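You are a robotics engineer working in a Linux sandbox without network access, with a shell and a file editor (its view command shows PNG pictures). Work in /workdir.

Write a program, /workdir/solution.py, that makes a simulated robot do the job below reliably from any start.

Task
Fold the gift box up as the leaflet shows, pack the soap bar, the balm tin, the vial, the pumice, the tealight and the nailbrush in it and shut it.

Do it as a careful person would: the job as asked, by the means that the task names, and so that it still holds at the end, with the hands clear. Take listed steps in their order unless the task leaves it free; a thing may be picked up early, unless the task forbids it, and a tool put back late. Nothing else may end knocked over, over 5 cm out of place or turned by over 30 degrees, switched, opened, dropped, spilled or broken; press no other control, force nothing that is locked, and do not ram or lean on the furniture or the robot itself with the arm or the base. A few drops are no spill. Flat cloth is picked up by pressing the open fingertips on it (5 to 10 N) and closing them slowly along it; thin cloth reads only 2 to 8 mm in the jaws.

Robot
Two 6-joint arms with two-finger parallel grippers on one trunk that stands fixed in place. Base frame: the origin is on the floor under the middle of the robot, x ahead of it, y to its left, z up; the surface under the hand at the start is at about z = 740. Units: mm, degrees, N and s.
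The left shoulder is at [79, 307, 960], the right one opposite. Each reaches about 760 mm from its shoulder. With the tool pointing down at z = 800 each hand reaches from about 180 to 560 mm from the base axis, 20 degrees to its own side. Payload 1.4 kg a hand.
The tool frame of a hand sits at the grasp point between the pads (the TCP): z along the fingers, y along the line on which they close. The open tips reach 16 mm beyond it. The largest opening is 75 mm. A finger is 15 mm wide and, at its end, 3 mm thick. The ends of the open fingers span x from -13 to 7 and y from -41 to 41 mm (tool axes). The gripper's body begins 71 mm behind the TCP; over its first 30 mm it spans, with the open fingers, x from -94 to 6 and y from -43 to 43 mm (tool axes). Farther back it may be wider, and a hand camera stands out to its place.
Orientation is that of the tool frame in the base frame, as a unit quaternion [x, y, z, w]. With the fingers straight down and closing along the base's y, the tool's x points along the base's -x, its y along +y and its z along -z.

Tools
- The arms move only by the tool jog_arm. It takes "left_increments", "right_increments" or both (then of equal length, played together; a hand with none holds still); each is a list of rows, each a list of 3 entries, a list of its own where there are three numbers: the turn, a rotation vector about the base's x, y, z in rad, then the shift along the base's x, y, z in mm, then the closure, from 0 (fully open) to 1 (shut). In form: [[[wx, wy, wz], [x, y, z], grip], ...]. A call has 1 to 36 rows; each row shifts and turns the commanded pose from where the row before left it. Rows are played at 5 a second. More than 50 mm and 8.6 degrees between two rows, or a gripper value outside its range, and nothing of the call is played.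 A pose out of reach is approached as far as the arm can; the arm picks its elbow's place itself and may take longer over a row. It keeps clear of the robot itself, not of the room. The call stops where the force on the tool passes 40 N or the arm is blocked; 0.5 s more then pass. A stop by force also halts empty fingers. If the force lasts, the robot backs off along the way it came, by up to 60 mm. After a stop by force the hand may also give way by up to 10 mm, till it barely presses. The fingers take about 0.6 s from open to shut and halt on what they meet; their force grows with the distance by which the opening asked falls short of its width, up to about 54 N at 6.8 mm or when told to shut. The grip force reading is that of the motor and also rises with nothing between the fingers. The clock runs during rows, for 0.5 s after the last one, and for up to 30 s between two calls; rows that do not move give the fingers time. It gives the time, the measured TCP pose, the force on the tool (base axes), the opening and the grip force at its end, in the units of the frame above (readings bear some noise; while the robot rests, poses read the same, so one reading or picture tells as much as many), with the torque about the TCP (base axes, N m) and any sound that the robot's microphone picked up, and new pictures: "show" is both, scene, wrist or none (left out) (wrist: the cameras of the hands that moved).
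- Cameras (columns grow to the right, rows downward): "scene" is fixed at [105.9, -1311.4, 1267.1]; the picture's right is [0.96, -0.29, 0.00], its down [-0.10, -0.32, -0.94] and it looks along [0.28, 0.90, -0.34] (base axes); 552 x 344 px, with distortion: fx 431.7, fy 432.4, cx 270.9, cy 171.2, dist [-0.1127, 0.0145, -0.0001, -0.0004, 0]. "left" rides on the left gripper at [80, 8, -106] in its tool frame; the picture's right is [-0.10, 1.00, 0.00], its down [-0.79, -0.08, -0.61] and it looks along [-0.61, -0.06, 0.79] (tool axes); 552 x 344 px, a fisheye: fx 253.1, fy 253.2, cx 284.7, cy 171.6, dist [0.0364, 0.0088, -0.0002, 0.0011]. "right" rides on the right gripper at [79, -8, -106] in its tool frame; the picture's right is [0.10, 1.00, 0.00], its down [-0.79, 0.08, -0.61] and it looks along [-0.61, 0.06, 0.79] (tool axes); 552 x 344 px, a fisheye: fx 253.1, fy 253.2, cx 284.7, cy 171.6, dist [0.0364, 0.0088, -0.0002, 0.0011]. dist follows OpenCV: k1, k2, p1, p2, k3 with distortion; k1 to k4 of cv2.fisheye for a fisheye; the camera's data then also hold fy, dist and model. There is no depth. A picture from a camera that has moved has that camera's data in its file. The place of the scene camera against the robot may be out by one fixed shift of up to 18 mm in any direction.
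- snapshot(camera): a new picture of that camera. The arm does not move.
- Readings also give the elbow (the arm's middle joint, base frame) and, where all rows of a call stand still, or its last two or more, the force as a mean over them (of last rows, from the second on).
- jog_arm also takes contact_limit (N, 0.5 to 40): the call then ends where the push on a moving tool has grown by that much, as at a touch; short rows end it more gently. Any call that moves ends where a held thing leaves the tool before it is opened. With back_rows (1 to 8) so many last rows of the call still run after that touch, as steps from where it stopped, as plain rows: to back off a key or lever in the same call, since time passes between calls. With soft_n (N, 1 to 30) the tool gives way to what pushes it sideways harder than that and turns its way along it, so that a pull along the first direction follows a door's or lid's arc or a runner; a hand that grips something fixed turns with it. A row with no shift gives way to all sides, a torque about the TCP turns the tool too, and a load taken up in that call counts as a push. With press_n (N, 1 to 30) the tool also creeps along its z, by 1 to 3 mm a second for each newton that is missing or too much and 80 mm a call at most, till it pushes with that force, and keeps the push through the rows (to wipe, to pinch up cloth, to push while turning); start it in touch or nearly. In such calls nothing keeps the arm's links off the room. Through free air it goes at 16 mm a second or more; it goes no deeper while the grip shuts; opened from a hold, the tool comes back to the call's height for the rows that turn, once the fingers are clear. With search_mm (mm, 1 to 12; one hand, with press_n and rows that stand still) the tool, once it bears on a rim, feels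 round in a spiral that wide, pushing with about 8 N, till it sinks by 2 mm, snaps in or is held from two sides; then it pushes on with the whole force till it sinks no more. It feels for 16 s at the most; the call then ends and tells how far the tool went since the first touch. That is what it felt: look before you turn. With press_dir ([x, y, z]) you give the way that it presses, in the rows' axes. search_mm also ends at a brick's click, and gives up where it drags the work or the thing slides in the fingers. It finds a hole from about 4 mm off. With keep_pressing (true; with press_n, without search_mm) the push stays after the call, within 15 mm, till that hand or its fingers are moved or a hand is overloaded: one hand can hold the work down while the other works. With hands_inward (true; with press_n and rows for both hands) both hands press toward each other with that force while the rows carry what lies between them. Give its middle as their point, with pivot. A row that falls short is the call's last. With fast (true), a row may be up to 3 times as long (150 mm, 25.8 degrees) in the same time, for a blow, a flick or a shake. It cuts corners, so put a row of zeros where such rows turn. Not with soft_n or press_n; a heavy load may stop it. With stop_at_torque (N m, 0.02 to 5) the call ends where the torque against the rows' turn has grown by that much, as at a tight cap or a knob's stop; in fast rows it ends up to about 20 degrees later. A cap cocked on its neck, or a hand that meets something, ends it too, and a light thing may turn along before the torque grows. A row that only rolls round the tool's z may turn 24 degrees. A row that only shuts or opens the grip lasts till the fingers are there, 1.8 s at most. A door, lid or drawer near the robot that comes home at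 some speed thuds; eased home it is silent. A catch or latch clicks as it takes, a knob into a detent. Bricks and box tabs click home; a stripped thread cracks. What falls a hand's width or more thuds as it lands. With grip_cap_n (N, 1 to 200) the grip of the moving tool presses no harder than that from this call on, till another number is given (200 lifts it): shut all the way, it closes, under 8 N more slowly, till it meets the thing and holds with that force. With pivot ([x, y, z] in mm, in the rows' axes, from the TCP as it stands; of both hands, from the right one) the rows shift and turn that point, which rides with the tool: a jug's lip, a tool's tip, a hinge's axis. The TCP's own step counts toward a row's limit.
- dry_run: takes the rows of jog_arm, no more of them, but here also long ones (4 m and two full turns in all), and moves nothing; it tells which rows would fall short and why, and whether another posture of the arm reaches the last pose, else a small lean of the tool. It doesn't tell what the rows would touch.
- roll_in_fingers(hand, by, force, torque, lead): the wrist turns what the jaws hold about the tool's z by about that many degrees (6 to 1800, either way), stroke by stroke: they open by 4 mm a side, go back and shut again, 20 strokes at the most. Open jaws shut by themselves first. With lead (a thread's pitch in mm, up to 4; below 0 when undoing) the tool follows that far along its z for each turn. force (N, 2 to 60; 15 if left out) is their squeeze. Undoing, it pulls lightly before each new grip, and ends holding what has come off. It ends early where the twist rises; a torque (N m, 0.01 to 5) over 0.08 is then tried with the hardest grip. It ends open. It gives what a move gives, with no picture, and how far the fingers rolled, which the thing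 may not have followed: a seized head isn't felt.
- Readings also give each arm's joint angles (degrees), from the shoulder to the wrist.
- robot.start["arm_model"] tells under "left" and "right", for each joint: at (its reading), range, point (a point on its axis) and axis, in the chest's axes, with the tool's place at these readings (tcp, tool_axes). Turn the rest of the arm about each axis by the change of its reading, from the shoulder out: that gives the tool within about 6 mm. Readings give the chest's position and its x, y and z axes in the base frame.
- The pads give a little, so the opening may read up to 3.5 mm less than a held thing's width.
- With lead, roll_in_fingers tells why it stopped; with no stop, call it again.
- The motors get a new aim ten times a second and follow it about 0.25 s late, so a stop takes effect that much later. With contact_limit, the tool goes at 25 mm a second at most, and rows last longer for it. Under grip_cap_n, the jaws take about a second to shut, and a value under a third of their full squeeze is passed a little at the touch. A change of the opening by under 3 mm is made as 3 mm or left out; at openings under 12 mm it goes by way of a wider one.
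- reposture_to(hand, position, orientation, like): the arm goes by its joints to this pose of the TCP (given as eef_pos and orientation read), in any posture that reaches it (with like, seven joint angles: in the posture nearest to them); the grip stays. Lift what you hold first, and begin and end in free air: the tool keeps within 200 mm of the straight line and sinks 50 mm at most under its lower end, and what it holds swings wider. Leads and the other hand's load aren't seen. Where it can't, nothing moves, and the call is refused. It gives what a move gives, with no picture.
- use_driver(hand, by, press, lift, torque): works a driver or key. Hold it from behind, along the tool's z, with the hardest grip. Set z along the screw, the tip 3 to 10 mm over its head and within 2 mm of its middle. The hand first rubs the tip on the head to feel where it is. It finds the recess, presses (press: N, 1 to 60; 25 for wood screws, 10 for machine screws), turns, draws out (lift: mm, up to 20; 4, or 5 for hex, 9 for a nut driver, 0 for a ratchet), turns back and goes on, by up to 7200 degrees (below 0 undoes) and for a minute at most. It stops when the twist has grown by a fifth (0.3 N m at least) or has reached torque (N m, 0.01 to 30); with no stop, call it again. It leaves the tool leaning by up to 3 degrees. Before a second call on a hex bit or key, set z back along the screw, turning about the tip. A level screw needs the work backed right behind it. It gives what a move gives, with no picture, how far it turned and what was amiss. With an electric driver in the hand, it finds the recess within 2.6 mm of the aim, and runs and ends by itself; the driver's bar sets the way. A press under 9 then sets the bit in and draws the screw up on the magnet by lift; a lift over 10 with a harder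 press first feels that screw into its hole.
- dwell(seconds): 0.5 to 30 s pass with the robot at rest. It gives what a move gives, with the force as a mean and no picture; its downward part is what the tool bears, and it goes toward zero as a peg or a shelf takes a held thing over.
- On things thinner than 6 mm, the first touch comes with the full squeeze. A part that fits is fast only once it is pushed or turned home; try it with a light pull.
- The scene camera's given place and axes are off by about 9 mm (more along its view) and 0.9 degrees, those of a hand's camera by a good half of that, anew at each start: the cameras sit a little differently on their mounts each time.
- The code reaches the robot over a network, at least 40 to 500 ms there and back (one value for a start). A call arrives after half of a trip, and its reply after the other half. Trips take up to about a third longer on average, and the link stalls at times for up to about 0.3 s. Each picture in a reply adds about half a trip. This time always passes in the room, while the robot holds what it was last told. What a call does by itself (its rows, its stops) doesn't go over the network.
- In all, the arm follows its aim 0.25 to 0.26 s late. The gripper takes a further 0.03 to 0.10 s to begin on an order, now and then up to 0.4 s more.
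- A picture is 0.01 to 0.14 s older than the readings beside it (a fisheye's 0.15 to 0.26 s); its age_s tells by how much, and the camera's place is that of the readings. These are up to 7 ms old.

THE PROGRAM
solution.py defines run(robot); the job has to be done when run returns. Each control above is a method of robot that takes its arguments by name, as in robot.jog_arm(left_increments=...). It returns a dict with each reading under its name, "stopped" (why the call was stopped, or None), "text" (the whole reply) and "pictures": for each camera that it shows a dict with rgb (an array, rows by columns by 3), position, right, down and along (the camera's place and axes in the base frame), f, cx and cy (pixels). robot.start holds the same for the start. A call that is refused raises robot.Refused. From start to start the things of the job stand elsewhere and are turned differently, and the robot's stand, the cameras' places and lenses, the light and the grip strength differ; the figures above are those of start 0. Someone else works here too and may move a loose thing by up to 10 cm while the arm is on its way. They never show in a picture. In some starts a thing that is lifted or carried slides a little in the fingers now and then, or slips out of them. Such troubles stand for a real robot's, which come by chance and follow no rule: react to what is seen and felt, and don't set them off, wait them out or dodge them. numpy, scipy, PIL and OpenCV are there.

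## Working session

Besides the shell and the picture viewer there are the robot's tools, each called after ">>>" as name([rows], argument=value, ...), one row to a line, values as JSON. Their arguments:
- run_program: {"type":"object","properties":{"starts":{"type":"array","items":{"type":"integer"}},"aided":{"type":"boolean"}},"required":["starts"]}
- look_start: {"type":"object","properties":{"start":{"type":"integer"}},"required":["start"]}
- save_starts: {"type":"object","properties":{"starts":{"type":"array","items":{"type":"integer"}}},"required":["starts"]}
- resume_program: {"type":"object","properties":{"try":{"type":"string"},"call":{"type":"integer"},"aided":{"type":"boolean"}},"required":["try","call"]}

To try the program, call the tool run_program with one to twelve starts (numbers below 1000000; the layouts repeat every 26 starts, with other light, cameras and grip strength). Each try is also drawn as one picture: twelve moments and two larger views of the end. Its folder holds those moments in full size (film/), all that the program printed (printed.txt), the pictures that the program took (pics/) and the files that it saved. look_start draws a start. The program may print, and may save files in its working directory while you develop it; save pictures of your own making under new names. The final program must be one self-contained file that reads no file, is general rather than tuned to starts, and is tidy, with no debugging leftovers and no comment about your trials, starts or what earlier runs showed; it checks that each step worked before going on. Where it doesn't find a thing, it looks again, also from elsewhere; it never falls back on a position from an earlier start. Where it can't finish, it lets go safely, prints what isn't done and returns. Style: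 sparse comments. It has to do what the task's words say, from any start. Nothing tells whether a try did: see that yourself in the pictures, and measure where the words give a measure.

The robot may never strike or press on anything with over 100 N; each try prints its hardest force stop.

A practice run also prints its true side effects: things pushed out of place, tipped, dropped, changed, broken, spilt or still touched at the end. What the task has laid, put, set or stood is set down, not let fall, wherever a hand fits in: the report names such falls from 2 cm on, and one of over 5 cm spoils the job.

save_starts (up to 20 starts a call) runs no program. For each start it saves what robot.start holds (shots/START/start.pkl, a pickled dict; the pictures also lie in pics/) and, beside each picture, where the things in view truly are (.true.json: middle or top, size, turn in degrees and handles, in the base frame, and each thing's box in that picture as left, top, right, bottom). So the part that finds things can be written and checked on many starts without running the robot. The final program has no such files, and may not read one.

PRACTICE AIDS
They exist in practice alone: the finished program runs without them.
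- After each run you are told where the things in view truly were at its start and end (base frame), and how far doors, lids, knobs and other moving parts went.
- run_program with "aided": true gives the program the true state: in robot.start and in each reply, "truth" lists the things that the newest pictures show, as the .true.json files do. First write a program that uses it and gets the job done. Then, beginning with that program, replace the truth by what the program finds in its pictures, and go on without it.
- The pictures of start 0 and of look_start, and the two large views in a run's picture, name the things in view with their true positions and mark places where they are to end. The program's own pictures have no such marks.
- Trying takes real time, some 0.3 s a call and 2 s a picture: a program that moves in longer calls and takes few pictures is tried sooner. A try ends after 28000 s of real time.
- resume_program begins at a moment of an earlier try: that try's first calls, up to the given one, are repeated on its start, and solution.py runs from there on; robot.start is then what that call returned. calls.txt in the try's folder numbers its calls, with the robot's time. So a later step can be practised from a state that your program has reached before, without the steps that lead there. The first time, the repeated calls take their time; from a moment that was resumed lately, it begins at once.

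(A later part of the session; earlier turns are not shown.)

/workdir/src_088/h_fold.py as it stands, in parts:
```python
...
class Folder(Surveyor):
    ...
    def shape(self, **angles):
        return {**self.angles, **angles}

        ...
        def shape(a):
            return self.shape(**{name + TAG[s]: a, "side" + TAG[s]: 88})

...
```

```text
truly, at the start (base frame, mm): gift box middle [337.0, -144.0, 741.0], turned -87.0 degrees; soap bar middle [479.0, 187.0, 757.0], turned 80.0 degrees; gift box inside top [339.0, -144.0, 743.0], turned -87.0 degrees; balm tin middle [396.0, 207.0, 757.0], turned 66.0 degrees; vial middle [314.0, 228.0, 757.0], turned 73.0 degrees; pumice middle [416.0, -440.0, 757.0], turned 112.0 degrees; tealight middle [489.0, -398.0, 756.0], turned 120.0 degrees; nailbrush middle [563.0, -355.0, 757.0], turned 126.0 degrees; gift box right side middle [343.0, -275.0, 741.0], turned to 0.0 degrees (shut 90.0, open 0.0); gift box right front ear middle [241.0, -280.0, 741.0], turned to -0.0 degrees (shut 90.0, open 0.0); gift box right back ear middle [444.0, -271.0, 741.0], turned to 0.0 degrees (shut 90.0, open 0.0); gift box left front ear middle [229.0, -18.0, 741.0], turned to -0.0 degrees (shut 90.0, open 0.0); gift box left side middle [331.0, -13.0, 741.0], turned to 0.0 degrees (shut 90.0, open 0.0); gift box front wall middle [236.0, -149.0, 741.0], turned to -0.0 degrees (shut 90.0, open 0.0); brush board middle [489.0, -398.0, 744.0], turned 120.0 degrees; gift box wall top middle [208.0, -150.0, 741.0], turned to -0.0 degrees (shut 90.0, open 0.0)
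truly, at the end (base frame, mm): gift box middle [349.0, -12.0, 741.0], turned -90.0 degrees; soap bar middle [318.0, -10.0, 752.0], turned -1.0 degrees; gift box inside top [351.0, -12.0, 743.0], turned -90.0 degrees; balm tin middle [382.0, 49.0, 752.0], turned -172.0 degrees; vial middle [320.0, 43.0, 752.0], turned 180.0 degrees; pumice middle [380.0, -17.0, 752.0], turned -180.0 degrees; tealight middle [305.0, -73.0, 751.0], turned -119.0 degrees; nailbrush middle [366.0, -74.0, 752.0], turned 180.0 degrees; yellow t-shirt middle [492.0, 481.0, 773.0], its own corners (two of the hem, then the upper outer ends) [[507.0, 525.0, 741.0], [512.0, 470.0, 741.0], [511.0, 382.0, 741.0], [441.0, 526.0, 741.0]], the middle of its top edge [490.0, 451.0, 797.0], 19% lying open; soap board middle [396.0, 207.0, 744.0], turned 76.0 degrees; brush board middle [489.0, -398.0, 744.0], turned 120.0 degrees; gift box right lid wing middle [354.0, -115.0, 772.0], turned to 87.8 degrees (shut 90.0, open 0.0); gift box right side middle [350.0, -119.0, 766.0], turned to 89.7 degrees (shut 90.0, open 0.0); gift box left lid wing middle [352.0, 91.0, 772.0], turned to 87.8 degrees (shut 90.0, open 0.0); gift box left side middle [348.0, 95.0, 766.0], turned to 89.7 degrees (shut 90.0, open 0.0); gift box right front ear middle [276.0, -90.0, 766.0], turned to 89.6 degrees (shut 90.0, open 0.0)
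truly, parts that move: gift box right side turns from 90 (shut) to 0 (open) degrees: 0 at the start, 0 to 157.9 on the way, 89.7 at the end; gift box right front ear turns from 90 (shut) to 0 (open) degrees: -0 at the start, -68.5 to 146.9 on the way, 89.6 at the end; gift box right back ear turns from 90 (shut) to 0 (open) degrees: 0 at the start, -68.5 to 147.4 on the way, 89.4 at the end; gift box left front ear turns from 90 (shut) to 0 (open) degrees: -0 at the start, -28.1 to 147 on the way, 89.6 at the end; gift box left side turns from 90 (shut) to 0 (open) degrees: 0 at the start, 0 to 146.9 on the way, 89.7 at the end; gift box front wall turns from 90 (shut) to 0 (open) degrees: -0 at the start, -0 to 90.6 on the way, 89.4 at the end; gift box wall top turns from 90 (shut) to 0 (open) degrees: -0 at the start, -0 to 98.4 on the way, 84.1 at the end; gift box back wall turns from 90 (shut) to 0 (open) degrees: -0 at the start, -0.3 to 90.5 on the way, 87.4 at the end

start 409: the program ran to its end; ended at 1392 s after 553 calls; force stops 0; side effects: none; picture: runs/088_start409/film.png
truly, at the start (base frame, mm): gift box middle [340.0, 47.0, 741.0], turned -87.0 degrees; soap bar middle [338.0, 305.0, 757.0], turned -76.0 degrees; gift box inside top [342.0, 47.0, 743.0], turned -87.0 degrees; balm tin middle [421.0, 320.0, 757.0], turned -90.0 degrees; vial middle [504.0, 335.0, 757.0], turned -83.0 degrees; pumice middle [472.0, -416.0, 757.0], turned 176.0 degrees; tealight middle [465.0, -332.0, 756.0], turned -176.0 degrees; nailbrush middle [459.0, -247.0, 757.0], turned -170.0 degrees; gift box right front ear middle [245.0, -89.0, 741.0], turned to -0.0 degrees (shut 90.0, open 0.0); gift box right side middle [347.0,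 -84.0, 741.0], turned to 0.0 degrees (shut 90.0, open 0.0); gift box right back ear middle [448.0, -79.0, 741.0], turned to 0.0 degrees (shut 90.0, open 0.0); soap board middle [421.0, 320.0, 744.0], turned -80.0 degrees; gift box front wall middle [239.0, 42.0, 741.0], turned to -0.0 degrees (shut 90.0, open 0.0); yellow t-shirt middle [492.0, 581.0, 773.0], its own corners (two of the hem, then the upper outer ends) [[507.0, 625.0, 741.0], [512.0, 570.0, 741.0], [511.0, 482.0, 741.0], [441.0, 626.0, 741.0]], the middle of its top edge [490.0, 551.0, 797.0], 19% lying open; gift box wall top middle [211.0, 40.0, 741.0], turned to -0.0 degrees (shut 90.0, open 0.0); gift box inner wall middle [184.0, 39.0, 741.0], turned to -0.0 degrees (shut 90.0, open 0.0)
truly, at the end (base frame, mm): gift box middle [343.0, 6.0, 741.0], turned -92.0 degrees; gift box inside top [344.0, 6.0, 743.0], turned -92.0 degrees; soap board middle [421.0, 320.0, 744.0], turned -80.0 degrees; brush board middle [465.0, -332.0, 744.0], turned -176.0 degrees; gift box left lid wing middle [349.0, 108.0, 773.0], turned to 87.8 degrees (shut 90.0, open 0.0); gift box left side middle [346.0, 112.0, 766.0], turned to 89.7 degrees (shut 90.0, open 0.0); gift box right lid wing middle [344.0, -97.0, 773.0], turned to 87.8 degrees (shut 90.0, open 0.0); gift box right side middle [340.0, -101.0, 766.0], turned to 89.7 degrees (shut 90.0, open 0.0); yellow t-shirt middle [492.0, 581.0, 773.0], its own corners (two of the hem, then the upper outer ends) [[507.0, 625.0, 741.0], [512.0, 570.0, 741.0], [511.0, 482.0, 741.0], [441.0, 626.0, 741.0]], the middle of its top edge [490.0, 551.0, 797.0], 19% lying open; muslin middle [505.0, -553.0, 754.0], its own corners [[494.0, -483.0, 741.0], [440.0, -528.0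, 741.0], [534.0, -591.0, 767.0], [579.0, -521.0, 741.0]], 22% lying open; gift box right front ear middle [267.0, -70.0, 766.0], turned to 89.6 degrees (shut 90.0, open 0.0); gift box lid middle [350.0, 6.0, 792.0], turned to 91.7 degrees (shut 90.0, open 0.0); gift box wall top middle [269.0, 8.0, 791.0], turned to 79.8 degrees (shut 90.0, open 0.0); gift box lid flap middle [278.0, 8.0, 773.0], turned to 87.8 degrees (shut 90.0, open 0.0); gift box inner wall middle [273.0, 8.0, 768.0], turned to 99.2 degrees (shut 90.0, open 0.0)
truly, parts that move: gift box right front ear turns from 90 (shut) to 0 (open) degrees: -0 at the start, -42.9 to 147.4 on the way, 89.6 at the end; gift box right side turns from 90 (shut) to 0 (open) degrees: 0 at the start, 0 to 150.6 on the way, 89.7 at the end; gift box right back ear turns from 90 (shut) to 0 (open) degrees: 0 at the start, -42.9 to 147.1 on the way, 93.7 at the end; gift box front wall turns from 90 (shut) to 0 (open) degrees: -0 at the start, -0 to 90.4 on the way, 89.5 at the end; gift box wall top turns from 90 (shut) to 0 (open) degrees: -0 at the start, -0 to 98 on the way, 79.8 at the end; gift box inner wall turns from 90 (shut) to 0 (open) degrees: -0 at the start, -0 to 110.5 on the way, 99.2 at the end; gift box left front ear turns from 90 (shut) to 0 (open) degrees: -0 at the start, -32.1 to 147.6 on the way, 89.6 at the end; gift box left side turns from 90 (shut) to 0 (open) degrees: 0 at the start, 0 to 147.8 on the way, 89.7 at the end

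start 410: the program ran to its end; ended at 1384 s after 579 calls; force stops 0; side effects: none; picture: runs/088_start410/film.png
truly, at the start (base frame, mm): gift box middle [378.0, -129.0, 741.0], turned -89.0 degrees; soap bar middle [538.0, 214.0, 757.0], turned 107.0 degrees; gift box inside top [380.0, -129.0, 743.0], turned -89.0 degrees; balm tin middle [455.0, 196.0, 757.0], turned 93.0 degrees; vial middle [372.0, 178.0, 757.0], turned 100.0 degrees; pumice middle [441.0, -368.0, 757.0], turned 37.0 degrees; tealight middle [502.0, -427.0, 756.0], turned 45.0 degrees; nailbrush middle [562.0, -487.0, 757.0], turned 51.0 degrees; yellow t-shirt middle [542.0, 481.0, 773.0], its own corners (two of the hem, then the upper outer ends) [[557.0, 525.0, 741.0], [562.0, 470.0, 741.0], [561.0, 382.0, 741.0], [491.0, 526.0, 741.0]], the middle of its top edge [540.0, 451.0, 797.0], 19% lying open; soap board middle [455.0, 196.0, 744.0], turned 103.0 degrees; gift box right front ear middle [277.0, -261.0, 741.0], turned to -0.0 degrees (shut 90.0, open 0.0); brush board middle [502.0, -427.0, 744.0], turned 45.0 degrees; gift box right side middle [380.0, -260.0, 741.0], turned to 0.0 degrees (shut 90.0, open 0.0); muslin middle [554.0, -653.0, 754.0], its own corners [[544.0, -583.0, 741.0], [490.0, -628.0, 741.0], [584.0, -691.0, 767.0], [629.0, -621.0, 741.0]], 22% lying open
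truly, at the end (base frame, mm): gift box middle [334.0, -17.0, 741.0], turned -89.0 degrees; soap bar middle [301.0, -12.0, 752.0], turned -179.0 degrees; gift box inside top [336.0, -17.0, 743.0], turned -89.0 degrees; balm tin middle [366.0, 42.0, 752.0], turned -122.0 degrees; vial middle [302.0, 39.0, 752.0], turned -179.0 degrees; pumice middle [366.0, -22.0, 752.0], turned 0.0 degrees; tealight middle [296.0, -79.0, 751.0], turned 167.0 degrees; nailbrush middle [355.0, -81.0, 752.0], turned -2.0 degrees; brush board middle [502.0, -427.0, 744.0], turned 45.0 degrees; soap board middle [455.0, 196.0, 744.0], turned 103.0 degrees; yellow t-shirt middle [542.0, 481.0, 773.0], its own corners (two of the hem, then the upper outer ends) [[557.0, 525.0, 741.0], [562.0, 470.0, 741.0], [561.0, 382.0, 741.0], [491.0, 526.0, 741.0]], the middle of its top edge [540.0, 451.0, 797.0], 19% lying open; gift box right lid wing middle [339.0, -120.0, 772.0], turned to 87.8 degrees (shut 90.0, open 0.0); gift box right side middle [336.0, -124.0, 766.0], turned to 89.6 degrees (shut 90.0, open 0.0); gift box left lid wing middle [337.0, 85.0, 772.0], turned to 87.8 degrees (shut 90.0, open 0.0); gift box left side middle [333.0, 89.0, 766.0], turned to 89.6 degrees (shut 90.0, open 0.0); gift box right front ear middle [262.0, -96.0, 766.0], turned to 89.6 degrees (shut 90.0, open 0.0)
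truly, parts that move: gift box right front ear turns from 90 (shut) to 0 (open) degrees: -0 at the start, -70.3 to 146.6 on the way, 89.6 at the end; gift box right side turns from 90 (shut) to 0 (open) degrees: 0 at the start, 0 to 158.4 on the way, 89.6 at the end; gift box left front ear turns from 90 (shut) to 0 (open) degrees: -0 at the start, -27.9 to 146.9 on the way, 89.6 at the end; gift box left side turns from 90 (shut) to 0 (open) degrees: 0 at the start, 0 to 146.7 on the way, 89.6 at the end; gift box left back ear turns from 90 (shut) to 0 (open) degrees: 0 at the start, -27.9 to 153.8 on the way, 92.6 at the end; gift box front wall turns from 90 (shut) to 0 (open) degrees: -0 at the start, -0 to 90.6 on the way, 89.4 at the end; gift box wall top turns from 90 (shut) to 0 (open) degrees: -0 at the start, -0 to 98.3 on the way, 87.1 at the end; gift box inner wall turns from 90 (shut) to 0 (open) degrees: -0 at the start, -0 to 109.8 on the way, 92 at the end
```

```bash
cd /workdir && ls runs | tail -15 && ls runs/088_start391 && ls runs/088_start391/film && cmp solution.py dev/solution_088.py && echo same
```

```text
085_start350
086_start350
087_start350
088_start391
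088_start392
088_start394
088_start396
088_start400
088_start401
088_start404
088_start405
088_start407
088_start408
088_start409
088_start410
calls.txt
film
film.png
pics
printed.txt
solution.py
00_0s.png
01_39s.png
02_91s.png
03_138s.png
04_197s.png
05_280s.png
06_438s.png
07_623s.png
08_776s.png
09_914s.png
10_1128s.png
11_1273s.png
same
```

```bash
cd /workdir && cat dev/mont.py && for d in runs/088_start*; do echo == $d; cat $d/printed.txt | tail -5; wc -l $d/calls.txt; grep -c reposture $d/calls.txt; tail -1 $d/calls.txt; done
```

```text
import sys,cv2,numpy as np
def mont(files,out,cols=2,scale=1.0):
    ims=[cv2.imread(f) for f in files]
    h,w=ims[0].shape[:2]
    o=[]
    for f,im in zip(files,ims):
        im=cv2.resize(im,(int(w*scale),int(h*scale)),interpolation=cv2.INTER_CUBIC if scale>1 else cv2.INTER_AREA)
        cv2.putText(im,f.split('/')[-1][:-4],(3,14),0,0.45,(0,0,0),3);cv2.putText(im,f.split('/')[-1][:-4],(3,14),0,0.45,(0,255,255),1)
        o.append(im)
    while len(o)%cols: o.append(np.zeros_like(o[0]))
    cv2.imwrite(out,np.vstack([np.hstack(o[i:i+cols]) for i in range(0,len(o),cols)]))
if __name__=='__main__':
    mont(sys.argv[4:],sys.argv[1],int(sys.argv[2]),float(sys.argv[3]))
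== runs/088_start391
527 runs/088_start391/calls.txt
5
527 1273.0 s jog_arm
== runs/088_start392
566 runs/088_start392/calls.txt
0
566 1292.3 s jog_arm
== runs/088_start394
554 runs/088_start394/calls.txt
5
554 1292.8 s jog_arm
== runs/088_start396
579 runs/088_start396/calls.txt
7
579 1546.3 s jog_arm
== runs/088_start400
538 runs/088_start400/calls.txt
7
538 1302.0 s jog_arm
== runs/088_start401
574 runs/088_start401/calls.txt
5
574 1449.8 s jog_arm
== runs/088_start404
562 runs/088_start404/calls.txt
5
562 1299.4 s jog_arm
== runs/088_start405
541 runs/088_start405/calls.txt
4
541 1374.8 s jog_arm
== runs/088_start407
573 runs/088_start407/calls.txt
5
573 1311.5 s jog_arm
== runs/088_start408
551 runs/088_start408/calls.txt
2
551 1539.1 s jog_arm
== runs/088_start409
553 runs/088_start409/calls.txt
4
553 1392.1 s jog_arm
== runs/088_start410
579 runs/088_start410/calls.txt
3
579 1384.0 s jog_arm
```

```bash
cd /workdir && mkdir -p tmp && python - <<'E'
import glob,cv2,numpy as np
o=[]
for d in sorted(glob.glob('runs/088_start*')):
    f=sorted(glob.glob(d+'/film/*.png'))[-1]
    im=cv2.imread(f); print(d,im.shape, cv2.imread(d+'/film.png').shape)
    im=cv2.resize(im,(520,int(im.shape[0]*520/im.shape[1])),interpolation=cv2.INTER_AREA)
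    cv2.putText(im,d[-3:],(3,16),0,0.6,(0,0,0),3);cv2.putText(im,d[-3:],(3,16),0,0.6,(0,255,255),1)
    o.append(im)
cv2.imwrite('tmp/m088.png',np.vstack([np.hstack(o[i:i+3]) for i in range(0,12,3)]))
E
```

```text
runs/088_start391 (400, 640, 3) (1000, 1280, 3)
runs/088_start392 (400, 640, 3) (1000, 1280, 3)
runs/088_start394 (400, 640, 3) (1000, 1280, 3)
runs/088_start396 (400, 640, 3) (1000, 1280, 3)
runs/088_start400 (400, 640, 3) (1000, 1280, 3)
runs/088_start401 (400, 640, 3) (1000, 1280, 3)
runs/088_start404 (400, 640, 3) (1000, 1280, 3)
runs/088_start405 (400, 640, 3) (1000, 1280, 3)
runs/088_start407 (400, 640, 3) (1000, 1280, 3)
runs/088_start408 (400, 640, 3) (1000, 1280, 3)
runs/088_start409 (400, 640, 3) (1000, 1280, 3)
runs/088_start410 (400, 640, 3) (1000, 1280, 3)
```

View /workdir/tmp/m088.png

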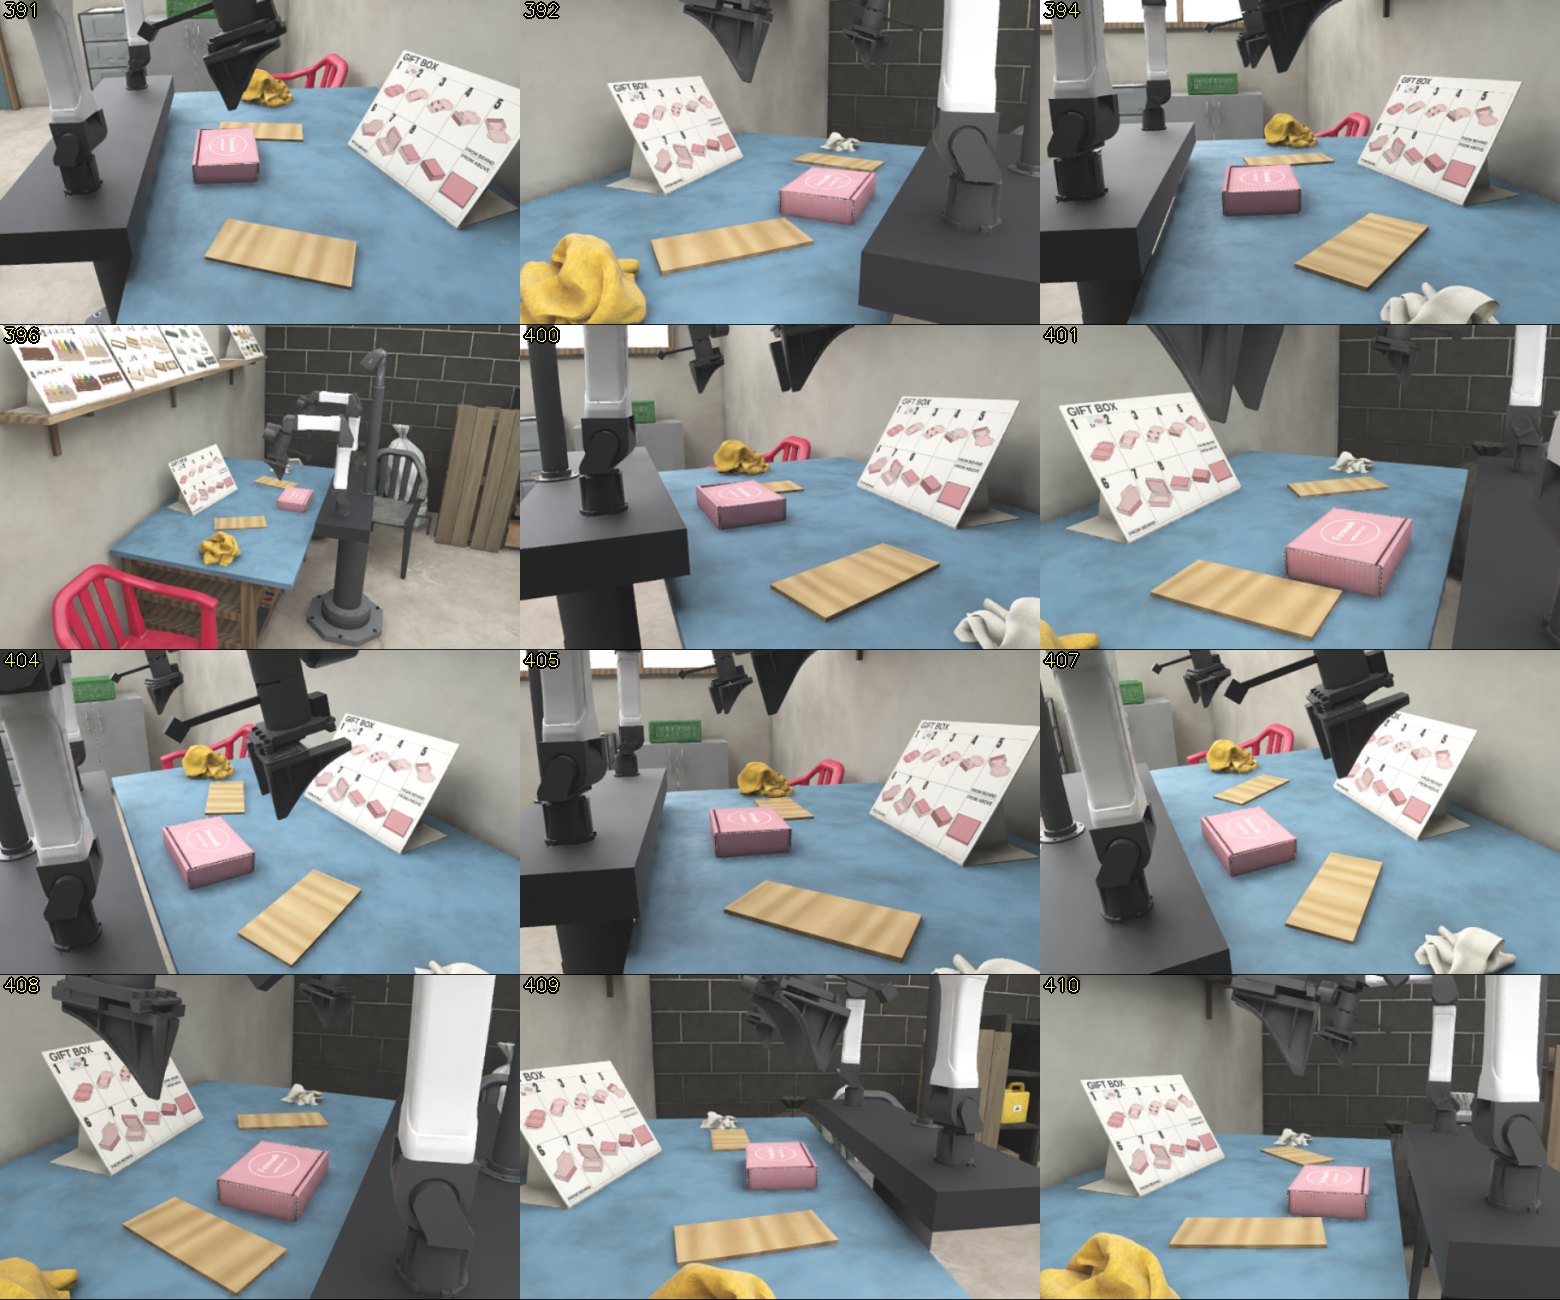

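View /workdir/runs/088_start396/film.png

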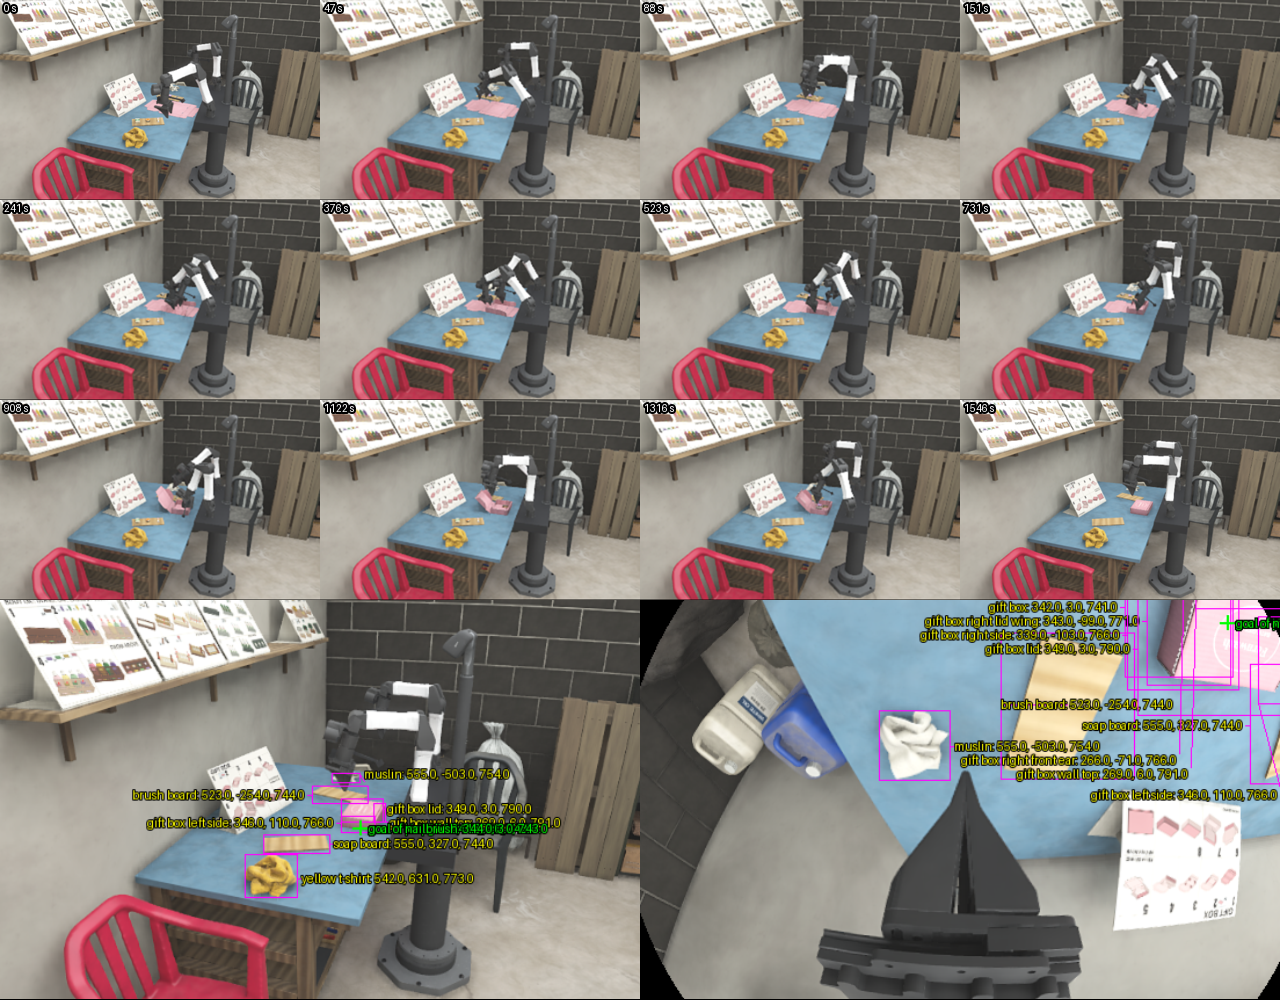

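```bash
cd /workdir && ls runs/088_start396/pics | grep png | tail -40; ls runs/088_start396/pics | grep -c png; cat src/z_run.py
```

```text
069_left.png
073_right.png
078_right.png
109_right.png
135_left.png
152_right.png
192_left.png
209_left.png
227_right.png
253_right.png
274_left.png
292_left.png
327_left.png
341_left.png
356_right.png
373_left.png
395_right.png
416_left.png
438_left.png
442_right.png
446_right.png
459_right.png
462_right.png
465_right.png
485_right.png
488_right.png
491_right.png
508_right.png
512_left.png
515_left.png
534_left.png
537_left.png
540_left.png
558_left.png
561_left.png
564_left.png
584_left.png
587_left.png
604_left.png
642_left.png
59


def run(robot):
    job, left = Job(robot), list(STEPS)
    try:
        for step in STEPS.values():
            step(job)
            left.pop(0)
    except (Trouble, robot.Refused) as trouble:
        print(f"Not done: {', '.join(left)} ({trouble})")
        job.back_off()
    job.stand_clear()
```

```bash
cd /workdir && python - <<'E'
import glob,cv2,numpy as np
o=[]
for d in sorted(glob.glob('runs/088_start*')):
    fs=[f for f in sorted(glob.glob(d+'/pics/*.png')) if 'scene' not in f]
    print(d,[f.split('/')[-1][:-4] for f in fs[-5:]])
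    f=fs[-2]
    im=cv2.imread(f)
    cv2.putText(im,d[-3:]+' '+f.split('/')[-1][:-4],(3,16),0,0.6,(0,0,0),3);cv2.putText(im,d[-3:]+' '+f.split('/')[-1][:-4],(3,16),0,0.6,(0,255,255),1)
    o.append(cv2.resize(im,(552,344)))
cv2.imwrite('tmp/m088b.png',np.vstack([np.hstack(o[i:i+3]) for i in range(0,12,3)]))
E
```

```text
runs/088_start391 ['523_left', '527_left', '530_left', '545_left', '585_right']
runs/088_start392 ['559_left', '562_left', '566_left', '585_left', '624_right']
runs/088_start394 ['550_left', '553_left', '556_left', '576_left', '613_left']
runs/088_start396 ['564_left', '584_left', '587_left', '604_left', '642_left']
runs/088_start400 ['535_left', '538_left', '554_left', '557_left', '596_right']
runs/088_start401 ['575_left', '578_left', '581_left', '597_left', '635_left']
runs/088_start404 ['556_left', '560_left', '563_left', '581_left', '621_right']
runs/088_start405 ['542_left', '545_left', '560_left', '563_left', '601_left']
runs/088_start407 ['569_left', '572_left', '575_left', '592_left', '632_left']
runs/088_start408 ['553_left', '556_left', '570_left', '573_left', '613_right']
runs/088_start409 ['554_left', '557_left', '560_left', '577_left', '615_left']
runs/088_start410 ['577_left', '580_left', '583_left', '601_left', '639_right']
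```

View /workdir/tmp/m088b.png

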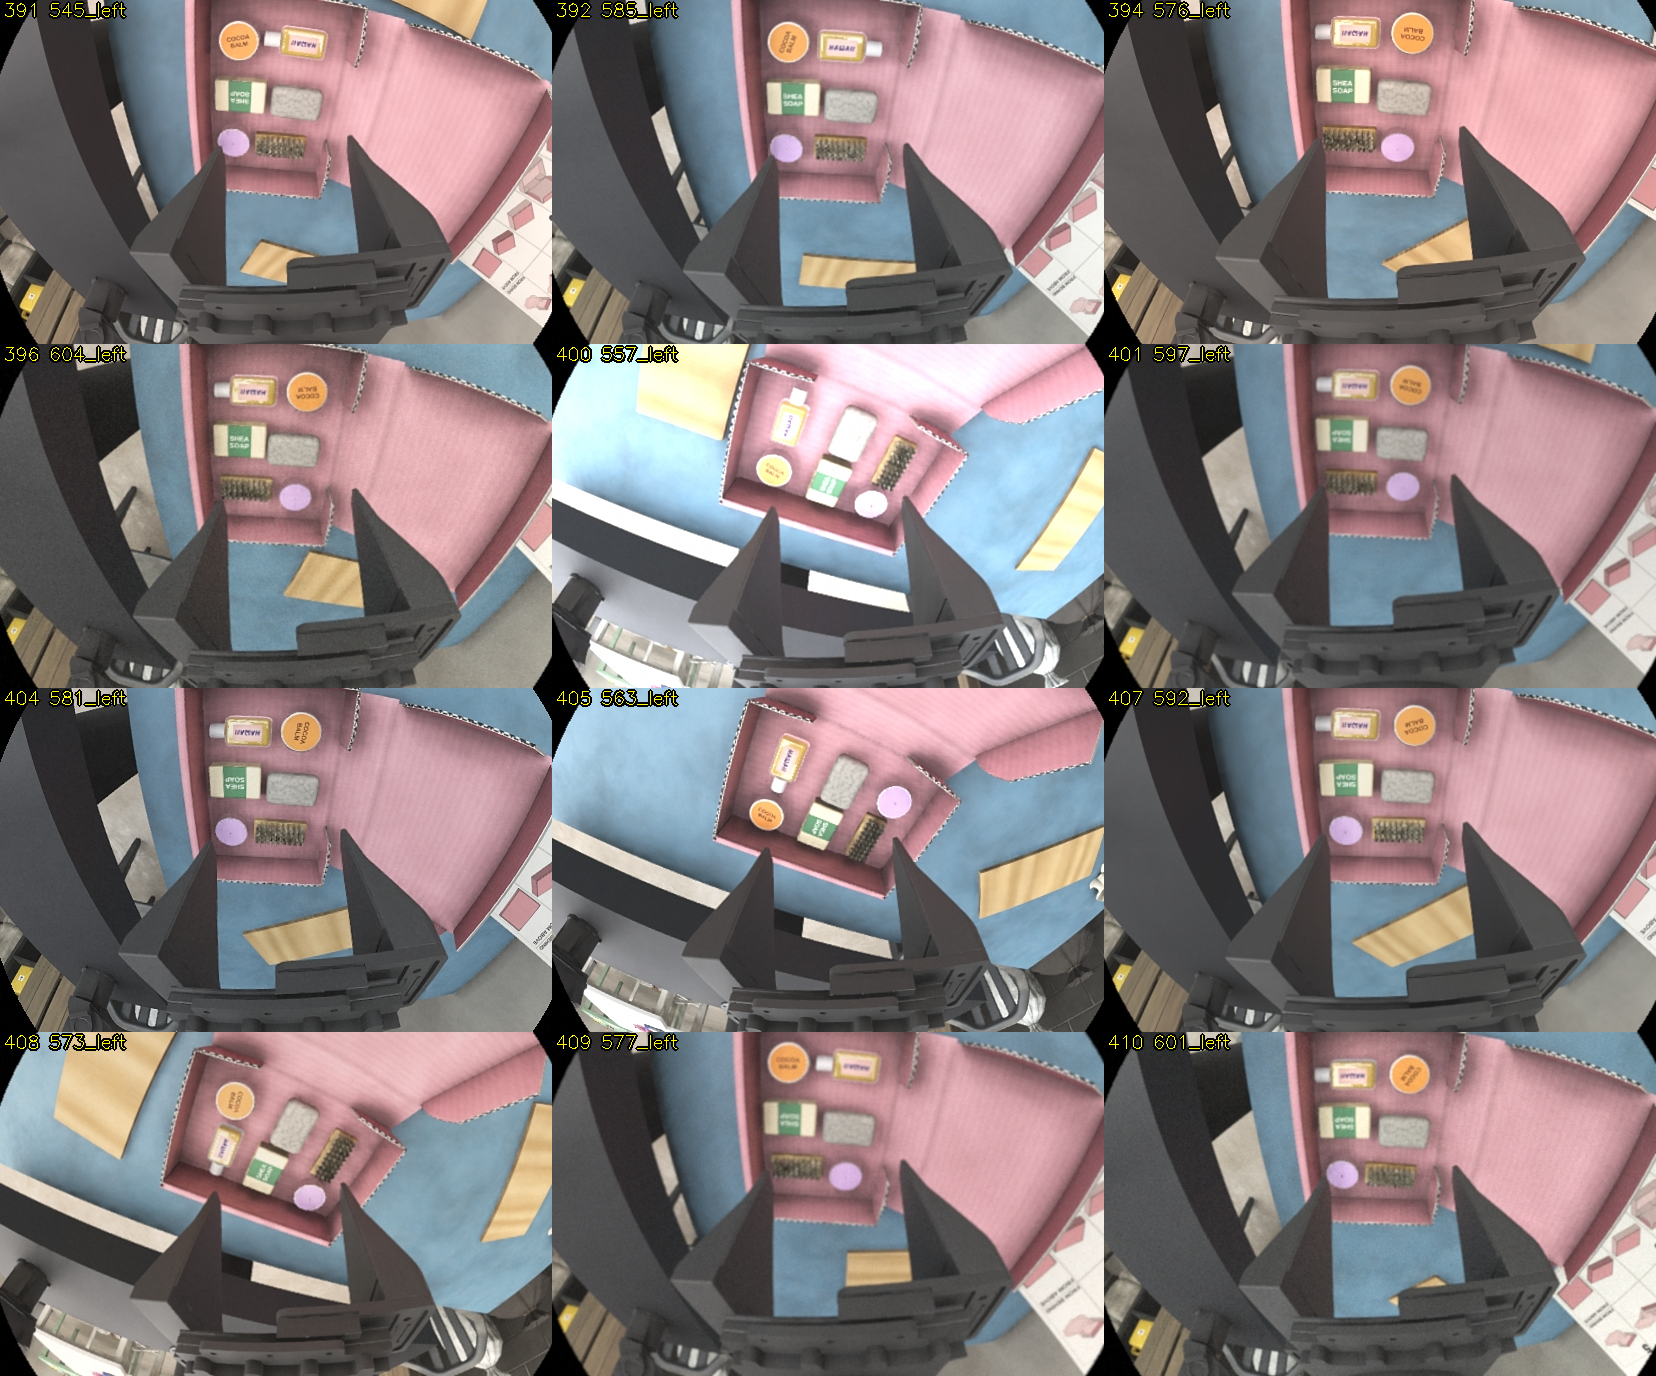

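>>> run_program(starts=[411,412,413,414,415,416,419,421,423,424,425,428])

```text
start 411: the program ran to its end; ended at 1347 s after 608 calls; force stops 0; side effects: none; picture: runs/089_start411/film.png
truly, at the start (base frame, mm): gift box middle [390.0, -25.0, 741.0], turned -75.0 degrees; soap bar middle [634.0, 343.0, 757.0], turned 116.0 degrees; gift box inside top [391.0, -24.0, 743.0], turned -75.0 degrees; balm tin middle [555.0, 311.0, 757.0], turned 102.0 degrees; vial middle [477.0, 279.0, 757.0], turned 109.0 degrees; pumice middle [626.0, -280.0, 757.0], turned -86.0 degrees; tealight middle [543.0, -298.0, 756.0], turned -78.0 degrees; nailbrush middle [460.0, -315.0, 757.0], turned -72.0 degrees; muslin middle [555.0, -553.0, 754.0], its own corners [[544.0, -483.0, 741.0], [490.0, -528.0, 741.0], [584.0, -591.0, 767.0], [629.0, -521.0, 741.0]], 22% lying open; yellow t-shirt middle [542.0, 581.0, 773.0], its own corners (two of the hem, then the upper outer ends) [[557.0, 625.0, 741.0], [562.0, 570.0, 741.0], [561.0, 482.0, 741.0], [491.0, 626.0, 741.0]], the middle of its top edge [540.0, 551.0, 797.0], 19% lying open; brush board middle [543.0, -298.0, 744.0], turned -78.0 degrees; soap board middle [555.0, 311.0, 744.0], turned 112.0 degrees; gift box right front ear middle [323.0, -177.0, 741.0], turned to -0.0 degrees (shut 90.0, open 0.0); gift box left side middle [357.0, 102.0, 741.0], turned to 0.0 degrees (shut 90.0, open 0.0); gift box left back ear middle [454.0, 128.0, 741.0], turned to 0.0 degrees (shut 90.0, open 0.0); gift box left front ear middle [257.0, 76.0, 741.0], turned to -0.0 degrees (shut 90.0, open 0.0)
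truly, at the end (base frame, mm): gift box middle [326.0, 5.0, 741.0], turned -92.0 degrees; gift box inside top [328.0, 5.0, 743.0], turned -92.0 degrees; gift box left lid wing middle [333.0, 107.0, 772.0], turned to 87.8 degrees (shut 90.0, open 0.0); brush board middle [543.0, -298.0, 744.0], turned -78.0 degrees; gift box left side middle [330.0, 111.0, 766.0], turned to 89.7 degrees (shut 90.0, open 0.0); soap board middle [555.0, 311.0, 744.0], turned 112.0 degrees; gift box right lid wing middle [327.0, -98.0, 772.0], turned to 87.8 degrees (shut 90.0, open 0.0); gift box right side middle [323.0, -102.0, 766.0], turned to 89.7 degrees (shut 90.0, open 0.0); yellow t-shirt middle [542.0, 581.0, 773.0], its own corners (two of the hem, then the upper outer ends) [[557.0, 625.0, 741.0], [562.0, 570.0, 741.0], [561.0, 482.0, 741.0], [491.0, 626.0, 741.0]], the middle of its top edge [540.0, 551.0, 797.0], 19% lying open; gift box right front ear middle [251.0, -70.0, 766.0], turned to 89.6 degrees (shut 90.0, open 0.0); muslin middle [555.0, -553.0, 754.0], its own corners [[544.0, -483.0, 741.0], [490.0, -528.0, 741.0], [584.0, -591.0, 767.0], [629.0, -521.0, 741.0]], 22% lying open; gift box lid middle [334.0, 5.0, 791.0], turned to 92.2 degrees (shut 90.0, open 0.0); gift box wall top middle [253.0, 7.0, 791.0], turned to 81.5 degrees (shut 90.0, open 0.0); gift box lid flap middle [261.0, 7.0, 771.0], turned to 87.4 degrees (shut 90.0, open 0.0)
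truly, parts that move: gift box right front ear turns from 90 (shut) to 0 (open) degrees: -0 at the start, -29.2 to 146.8 on the way, 89.6 at the end; gift box left side turns from 90 (shut) to 0 (open) degrees: 0 at the start, 0 to 157 on the way, 89.7 at the end; gift box left back ear turns from 90 (shut) to 0 (open) degrees: 0 at the start, -65 to 150.2 on the way, 89.4 at the end; gift box left front ear turns from 90 (shut) to 0 (open) degrees: -0 at the start, -65.1 to 146.4 on the way, 89.6 at the end; gift box front wall turns from 90 (shut) to 0 (open) degrees: -0 at the start, -0 to 90.6 on the way, 89.5 at the end; gift box wall top turns from 90 (shut) to 0 (open) degrees: -0 at the start, -0 to 98.5 on the way, 81.5 at the end; gift box inner wall turns from 90 (shut) to 0 (open) degrees: -0 at the start, -0 to 110.3 on the way, 97.6 at the end; gift box back wall turns from 90 (shut) to 0 (open) degrees: -0 at the start, -0.4 to 90.6 on the way, 87.4 at the end

start 412: the program ran to its end; ended at 1446 s after 546 calls; force stops 0; side effects: none; picture: runs/089_start412/film.png
truly, at the start (base frame, mm): gift box middle [389.0, -45.0, 741.0], turned -74.0 degrees; soap bar middle [477.0, 306.0, 757.0], turned -115.0 degrees; gift box inside top [390.0, -45.0, 743.0], turned -74.0 degrees; balm tin middle [551.0, 265.0, 757.0], turned -129.0 degrees; vial middle [624.0, 223.0, 757.0], turned -122.0 degrees; pumice middle [521.0, -423.0, 757.0], turned -136.0 degrees; tealight middle [454.0, -371.0, 756.0], turned -128.0 degrees; nailbrush middle [387.0, -319.0, 757.0], turned -122.0 degrees; gift box right front ear middle [327.0, -200.0, 741.0], turned to -0.0 degrees (shut 90.0, open 0.0); gift box front wall middle [291.0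, -73.0, 741.0], turned to -0.0 degrees (shut 90.0, open 0.0); gift box wall top middle [265.0, -81.0, 741.0], turned to -0.0 degrees (shut 90.0, open 0.0); gift box inner wall middle [238.0, -89.0, 741.0], turned to -0.0 degrees (shut 90.0, open 0.0); gift box right side middle [425.0, -171.0, 741.0], turned to 0.0 degrees (shut 90.0, open 0.0); gift box left front ear middle [254.0, 52.0, 741.0], turned to -0.0 degrees (shut 90.0, open 0.0); gift box right back ear middle [522.0, -143.0, 741.0], turned to 0.0 degrees (shut 90.0, open 0.0); gift box back wall middle [486.0, -17.0, 741.0], turned to -0.0 degrees (shut 90.0, open 0.0)
truly, at the end (base frame, mm): gift box middle [352.0, -4.0, 741.0], turned -88.0 degrees; soap bar middle [320.0, -4.0, 752.0], turned -178.0 degrees; gift box inside top [354.0, -4.0, 743.0], turned -88.0 degrees; balm tin middle [313.0, 54.0, 752.0], turned -38.0 degrees; vial middle [376.0, 53.0, 752.0], turned 180.0 degrees; pumice middle [382.0, -7.0, 752.0], turned -178.0 degrees; tealight middle [386.0, -64.0, 751.0], turned -36.0 degrees; nailbrush middle [327.0, -64.0, 752.0], turned -178.0 degrees; brush board middle [454.0, -371.0, 744.0], turned -128.0 degrees; gift box right lid wing middle [360.0, -106.0, 772.0], turned to 87.8 degrees (shut 90.0, open 0.0); gift box right side middle [356.0, -110.0, 766.0], turned to 89.6 degrees (shut 90.0, open 0.0); gift box left lid wing middle [352.0, 99.0, 772.0], turned to 87.8 degrees (shut 90.0, open 0.0); gift box left side middle [348.0, 103.0, 766.0], turned to 89.6 degrees (shut 90.0, open 0.0); soap board middle [551.0, 265.0, 744.0], turned -119.0 degrees; yellow t-shirt middle [542.0, 531.0, 773.0], its own corners (two of the hem, then the upper outer ends) [[557.0, 575.0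, 741.0], [561.0, 520.0, 741.0], [561.0, 432.0, 741.0], [490.0, 576.0, 741.0]], the middle of its top edge [540.0, 501.0, 797.0], 19% lying open; gift box right front ear middle [282.0, -84.0, 766.0], turned to 89.6 degrees (shut 90.0, open 0.0)
truly, parts that move: gift box right front ear turns from 90 (shut) to 0 (open) degrees: -0 at the start, -28.2 to 146.8 on the way, 89.6 at the end; gift box front wall turns from 90 (shut) to 0 (open) degrees: -0 at the start, -0 to 90.6 on the way, 89.4 at the end; gift box wall top turns from 90 (shut) to 0 (open) degrees: -0 at the start, -0 to 98.4 on the way, 84.6 at the end; gift box inner wall turns from 90 (shut) to 0 (open) degrees: -0 at the start, -0 to 110.4 on the way, 94.5 at the end; gift box right side turns from 90 (shut) to 0 (open) degrees: 0 at the start, 0 to 146.9 on the way, 89.6 at the end; gift box left front ear turns from 90 (shut) to 0 (open) degrees: -0 at the start, -56.6 to 146.3 on the way, 89.6 at the end; gift box right back ear turns from 90 (shut) to 0 (open) degrees: 0 at the start, -28.1 to 150.5 on the way, 89.4 at the end; gift box back wall turns from 90 (shut) to 0 (open) degrees: -0 at the start, -0.4 to 90.6 on the way, 87.4 at the end

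start 413: the program ran to its end; ended at 1264 s after 557 calls; force stops 0; side effects: none; picture: runs/089_start413/film.png
truly, at the start (base frame, mm): gift box middle [365.0, 58.0, 741.0], turned -104.0 degrees; soap bar middle [469.0, 296.0, 757.0], turned 41.0 degrees; gift box inside top [367.0, 58.0, 743.0], turned -104.0 degrees; balm tin middle [418.0, 364.0, 757.0], turned 27.0 degrees; vial middle [368.0, 432.0, 757.0], turned 34.0 degrees; pumice middle [476.0, -190.0, 757.0], turned -11.0 degrees; tealight middle [472.0, -275.0, 756.0], turned -3.0 degrees; nailbrush middle [467.0, -360.0, 757.0], turned 3.0 degrees; gift box left front ear middle [298.0, 210.0, 741.0], turned to -0.0 degrees (shut 90.0, open 0.0); gift box front wall middle [267.0, 83.0, 741.0], turned to -0.0 degrees (shut 90.0, open 0.0); gift box wall top middle [240.0, 90.0, 741.0], turned to -0.0 degrees (shut 90.0, open 0.0); gift box inner wall middle [213.0, 97.0, 741.0], turned to -0.0 degrees (shut 90.0, open 0.0); gift box left side middle [397.0, 185.0, 741.0], turned to 0.0 degrees (shut 90.0, open 0.0); gift box left back ear middle [495.0, 160.0, 741.0], turned to 0.0 degrees (shut 90.0, open 0.0); gift box back wall middle [463.0, 33.0, 741.0], turned to -0.0 degrees (shut 90.0, open 0.0); gift box right front ear middle [233.0, -43.0, 741.0], turned to -0.0 degrees (shut 90.0, open 0.0)
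truly, at the end (base frame, mm): gift box middle [333.0, 4.0, 741.0], turned -93.0 degrees; gift box inside top [334.0, 3.0, 743.0], turned -93.0 degrees; soap board middle [418.0, 364.0, 744.0], turned 37.0 degrees; brush board middle [472.0, -275.0, 744.0], turned -3.0 degrees; muslin middle [505.0, -503.0, 754.0], its own corners [[494.0, -433.0, 741.0], [440.0, -478.0, 741.0], [534.0, -541.0, 767.0], [579.0, -471.0, 741.0]], 22% lying open; gift box left lid wing middle [342.0, 106.0, 772.0], turned to 87.8 degrees (shut 90.0, open 0.0); gift box left side middle [338.0, 110.0, 766.0], turned to 89.6 degrees (shut 90.0, open 0.0); gift box right lid wing middle [331.0, -99.0, 772.0], turned to 87.8 degrees (shut 90.0, open 0.0); gift box right side middle [327.0, -103.0, 766.0], turned to 89.6 degrees (shut 90.0, open 0.0); gift box right front ear middle [255.0, -70.0, 766.0], turned to 89.6 degrees (shut 90.0, open 0.0); yellow t-shirt middle [492.0, 631.0, 773.0], its own corners (two of the hem, then the upper outer ends) [[507.0, 675.0, 741.0], [512.0, 620.0, 741.0], [511.0, 532.0, 741.0], [441.0, 676.0, 741.0]], the middle of its top edge [490.0, 601.0, 797.0], 19% lying open; gift box lid middle [340.0, 3.0, 791.0], turned to 92.4 degrees (shut 90.0, open 0.0); gift box wall top middle [259.0, 7.0, 791.0], turned to 83.1 degrees (shut 90.0, open 0.0); gift box lid flap middle [268.0, 7.0, 771.0], turned to 87.2 degrees (shut 90.0, open 0.0)
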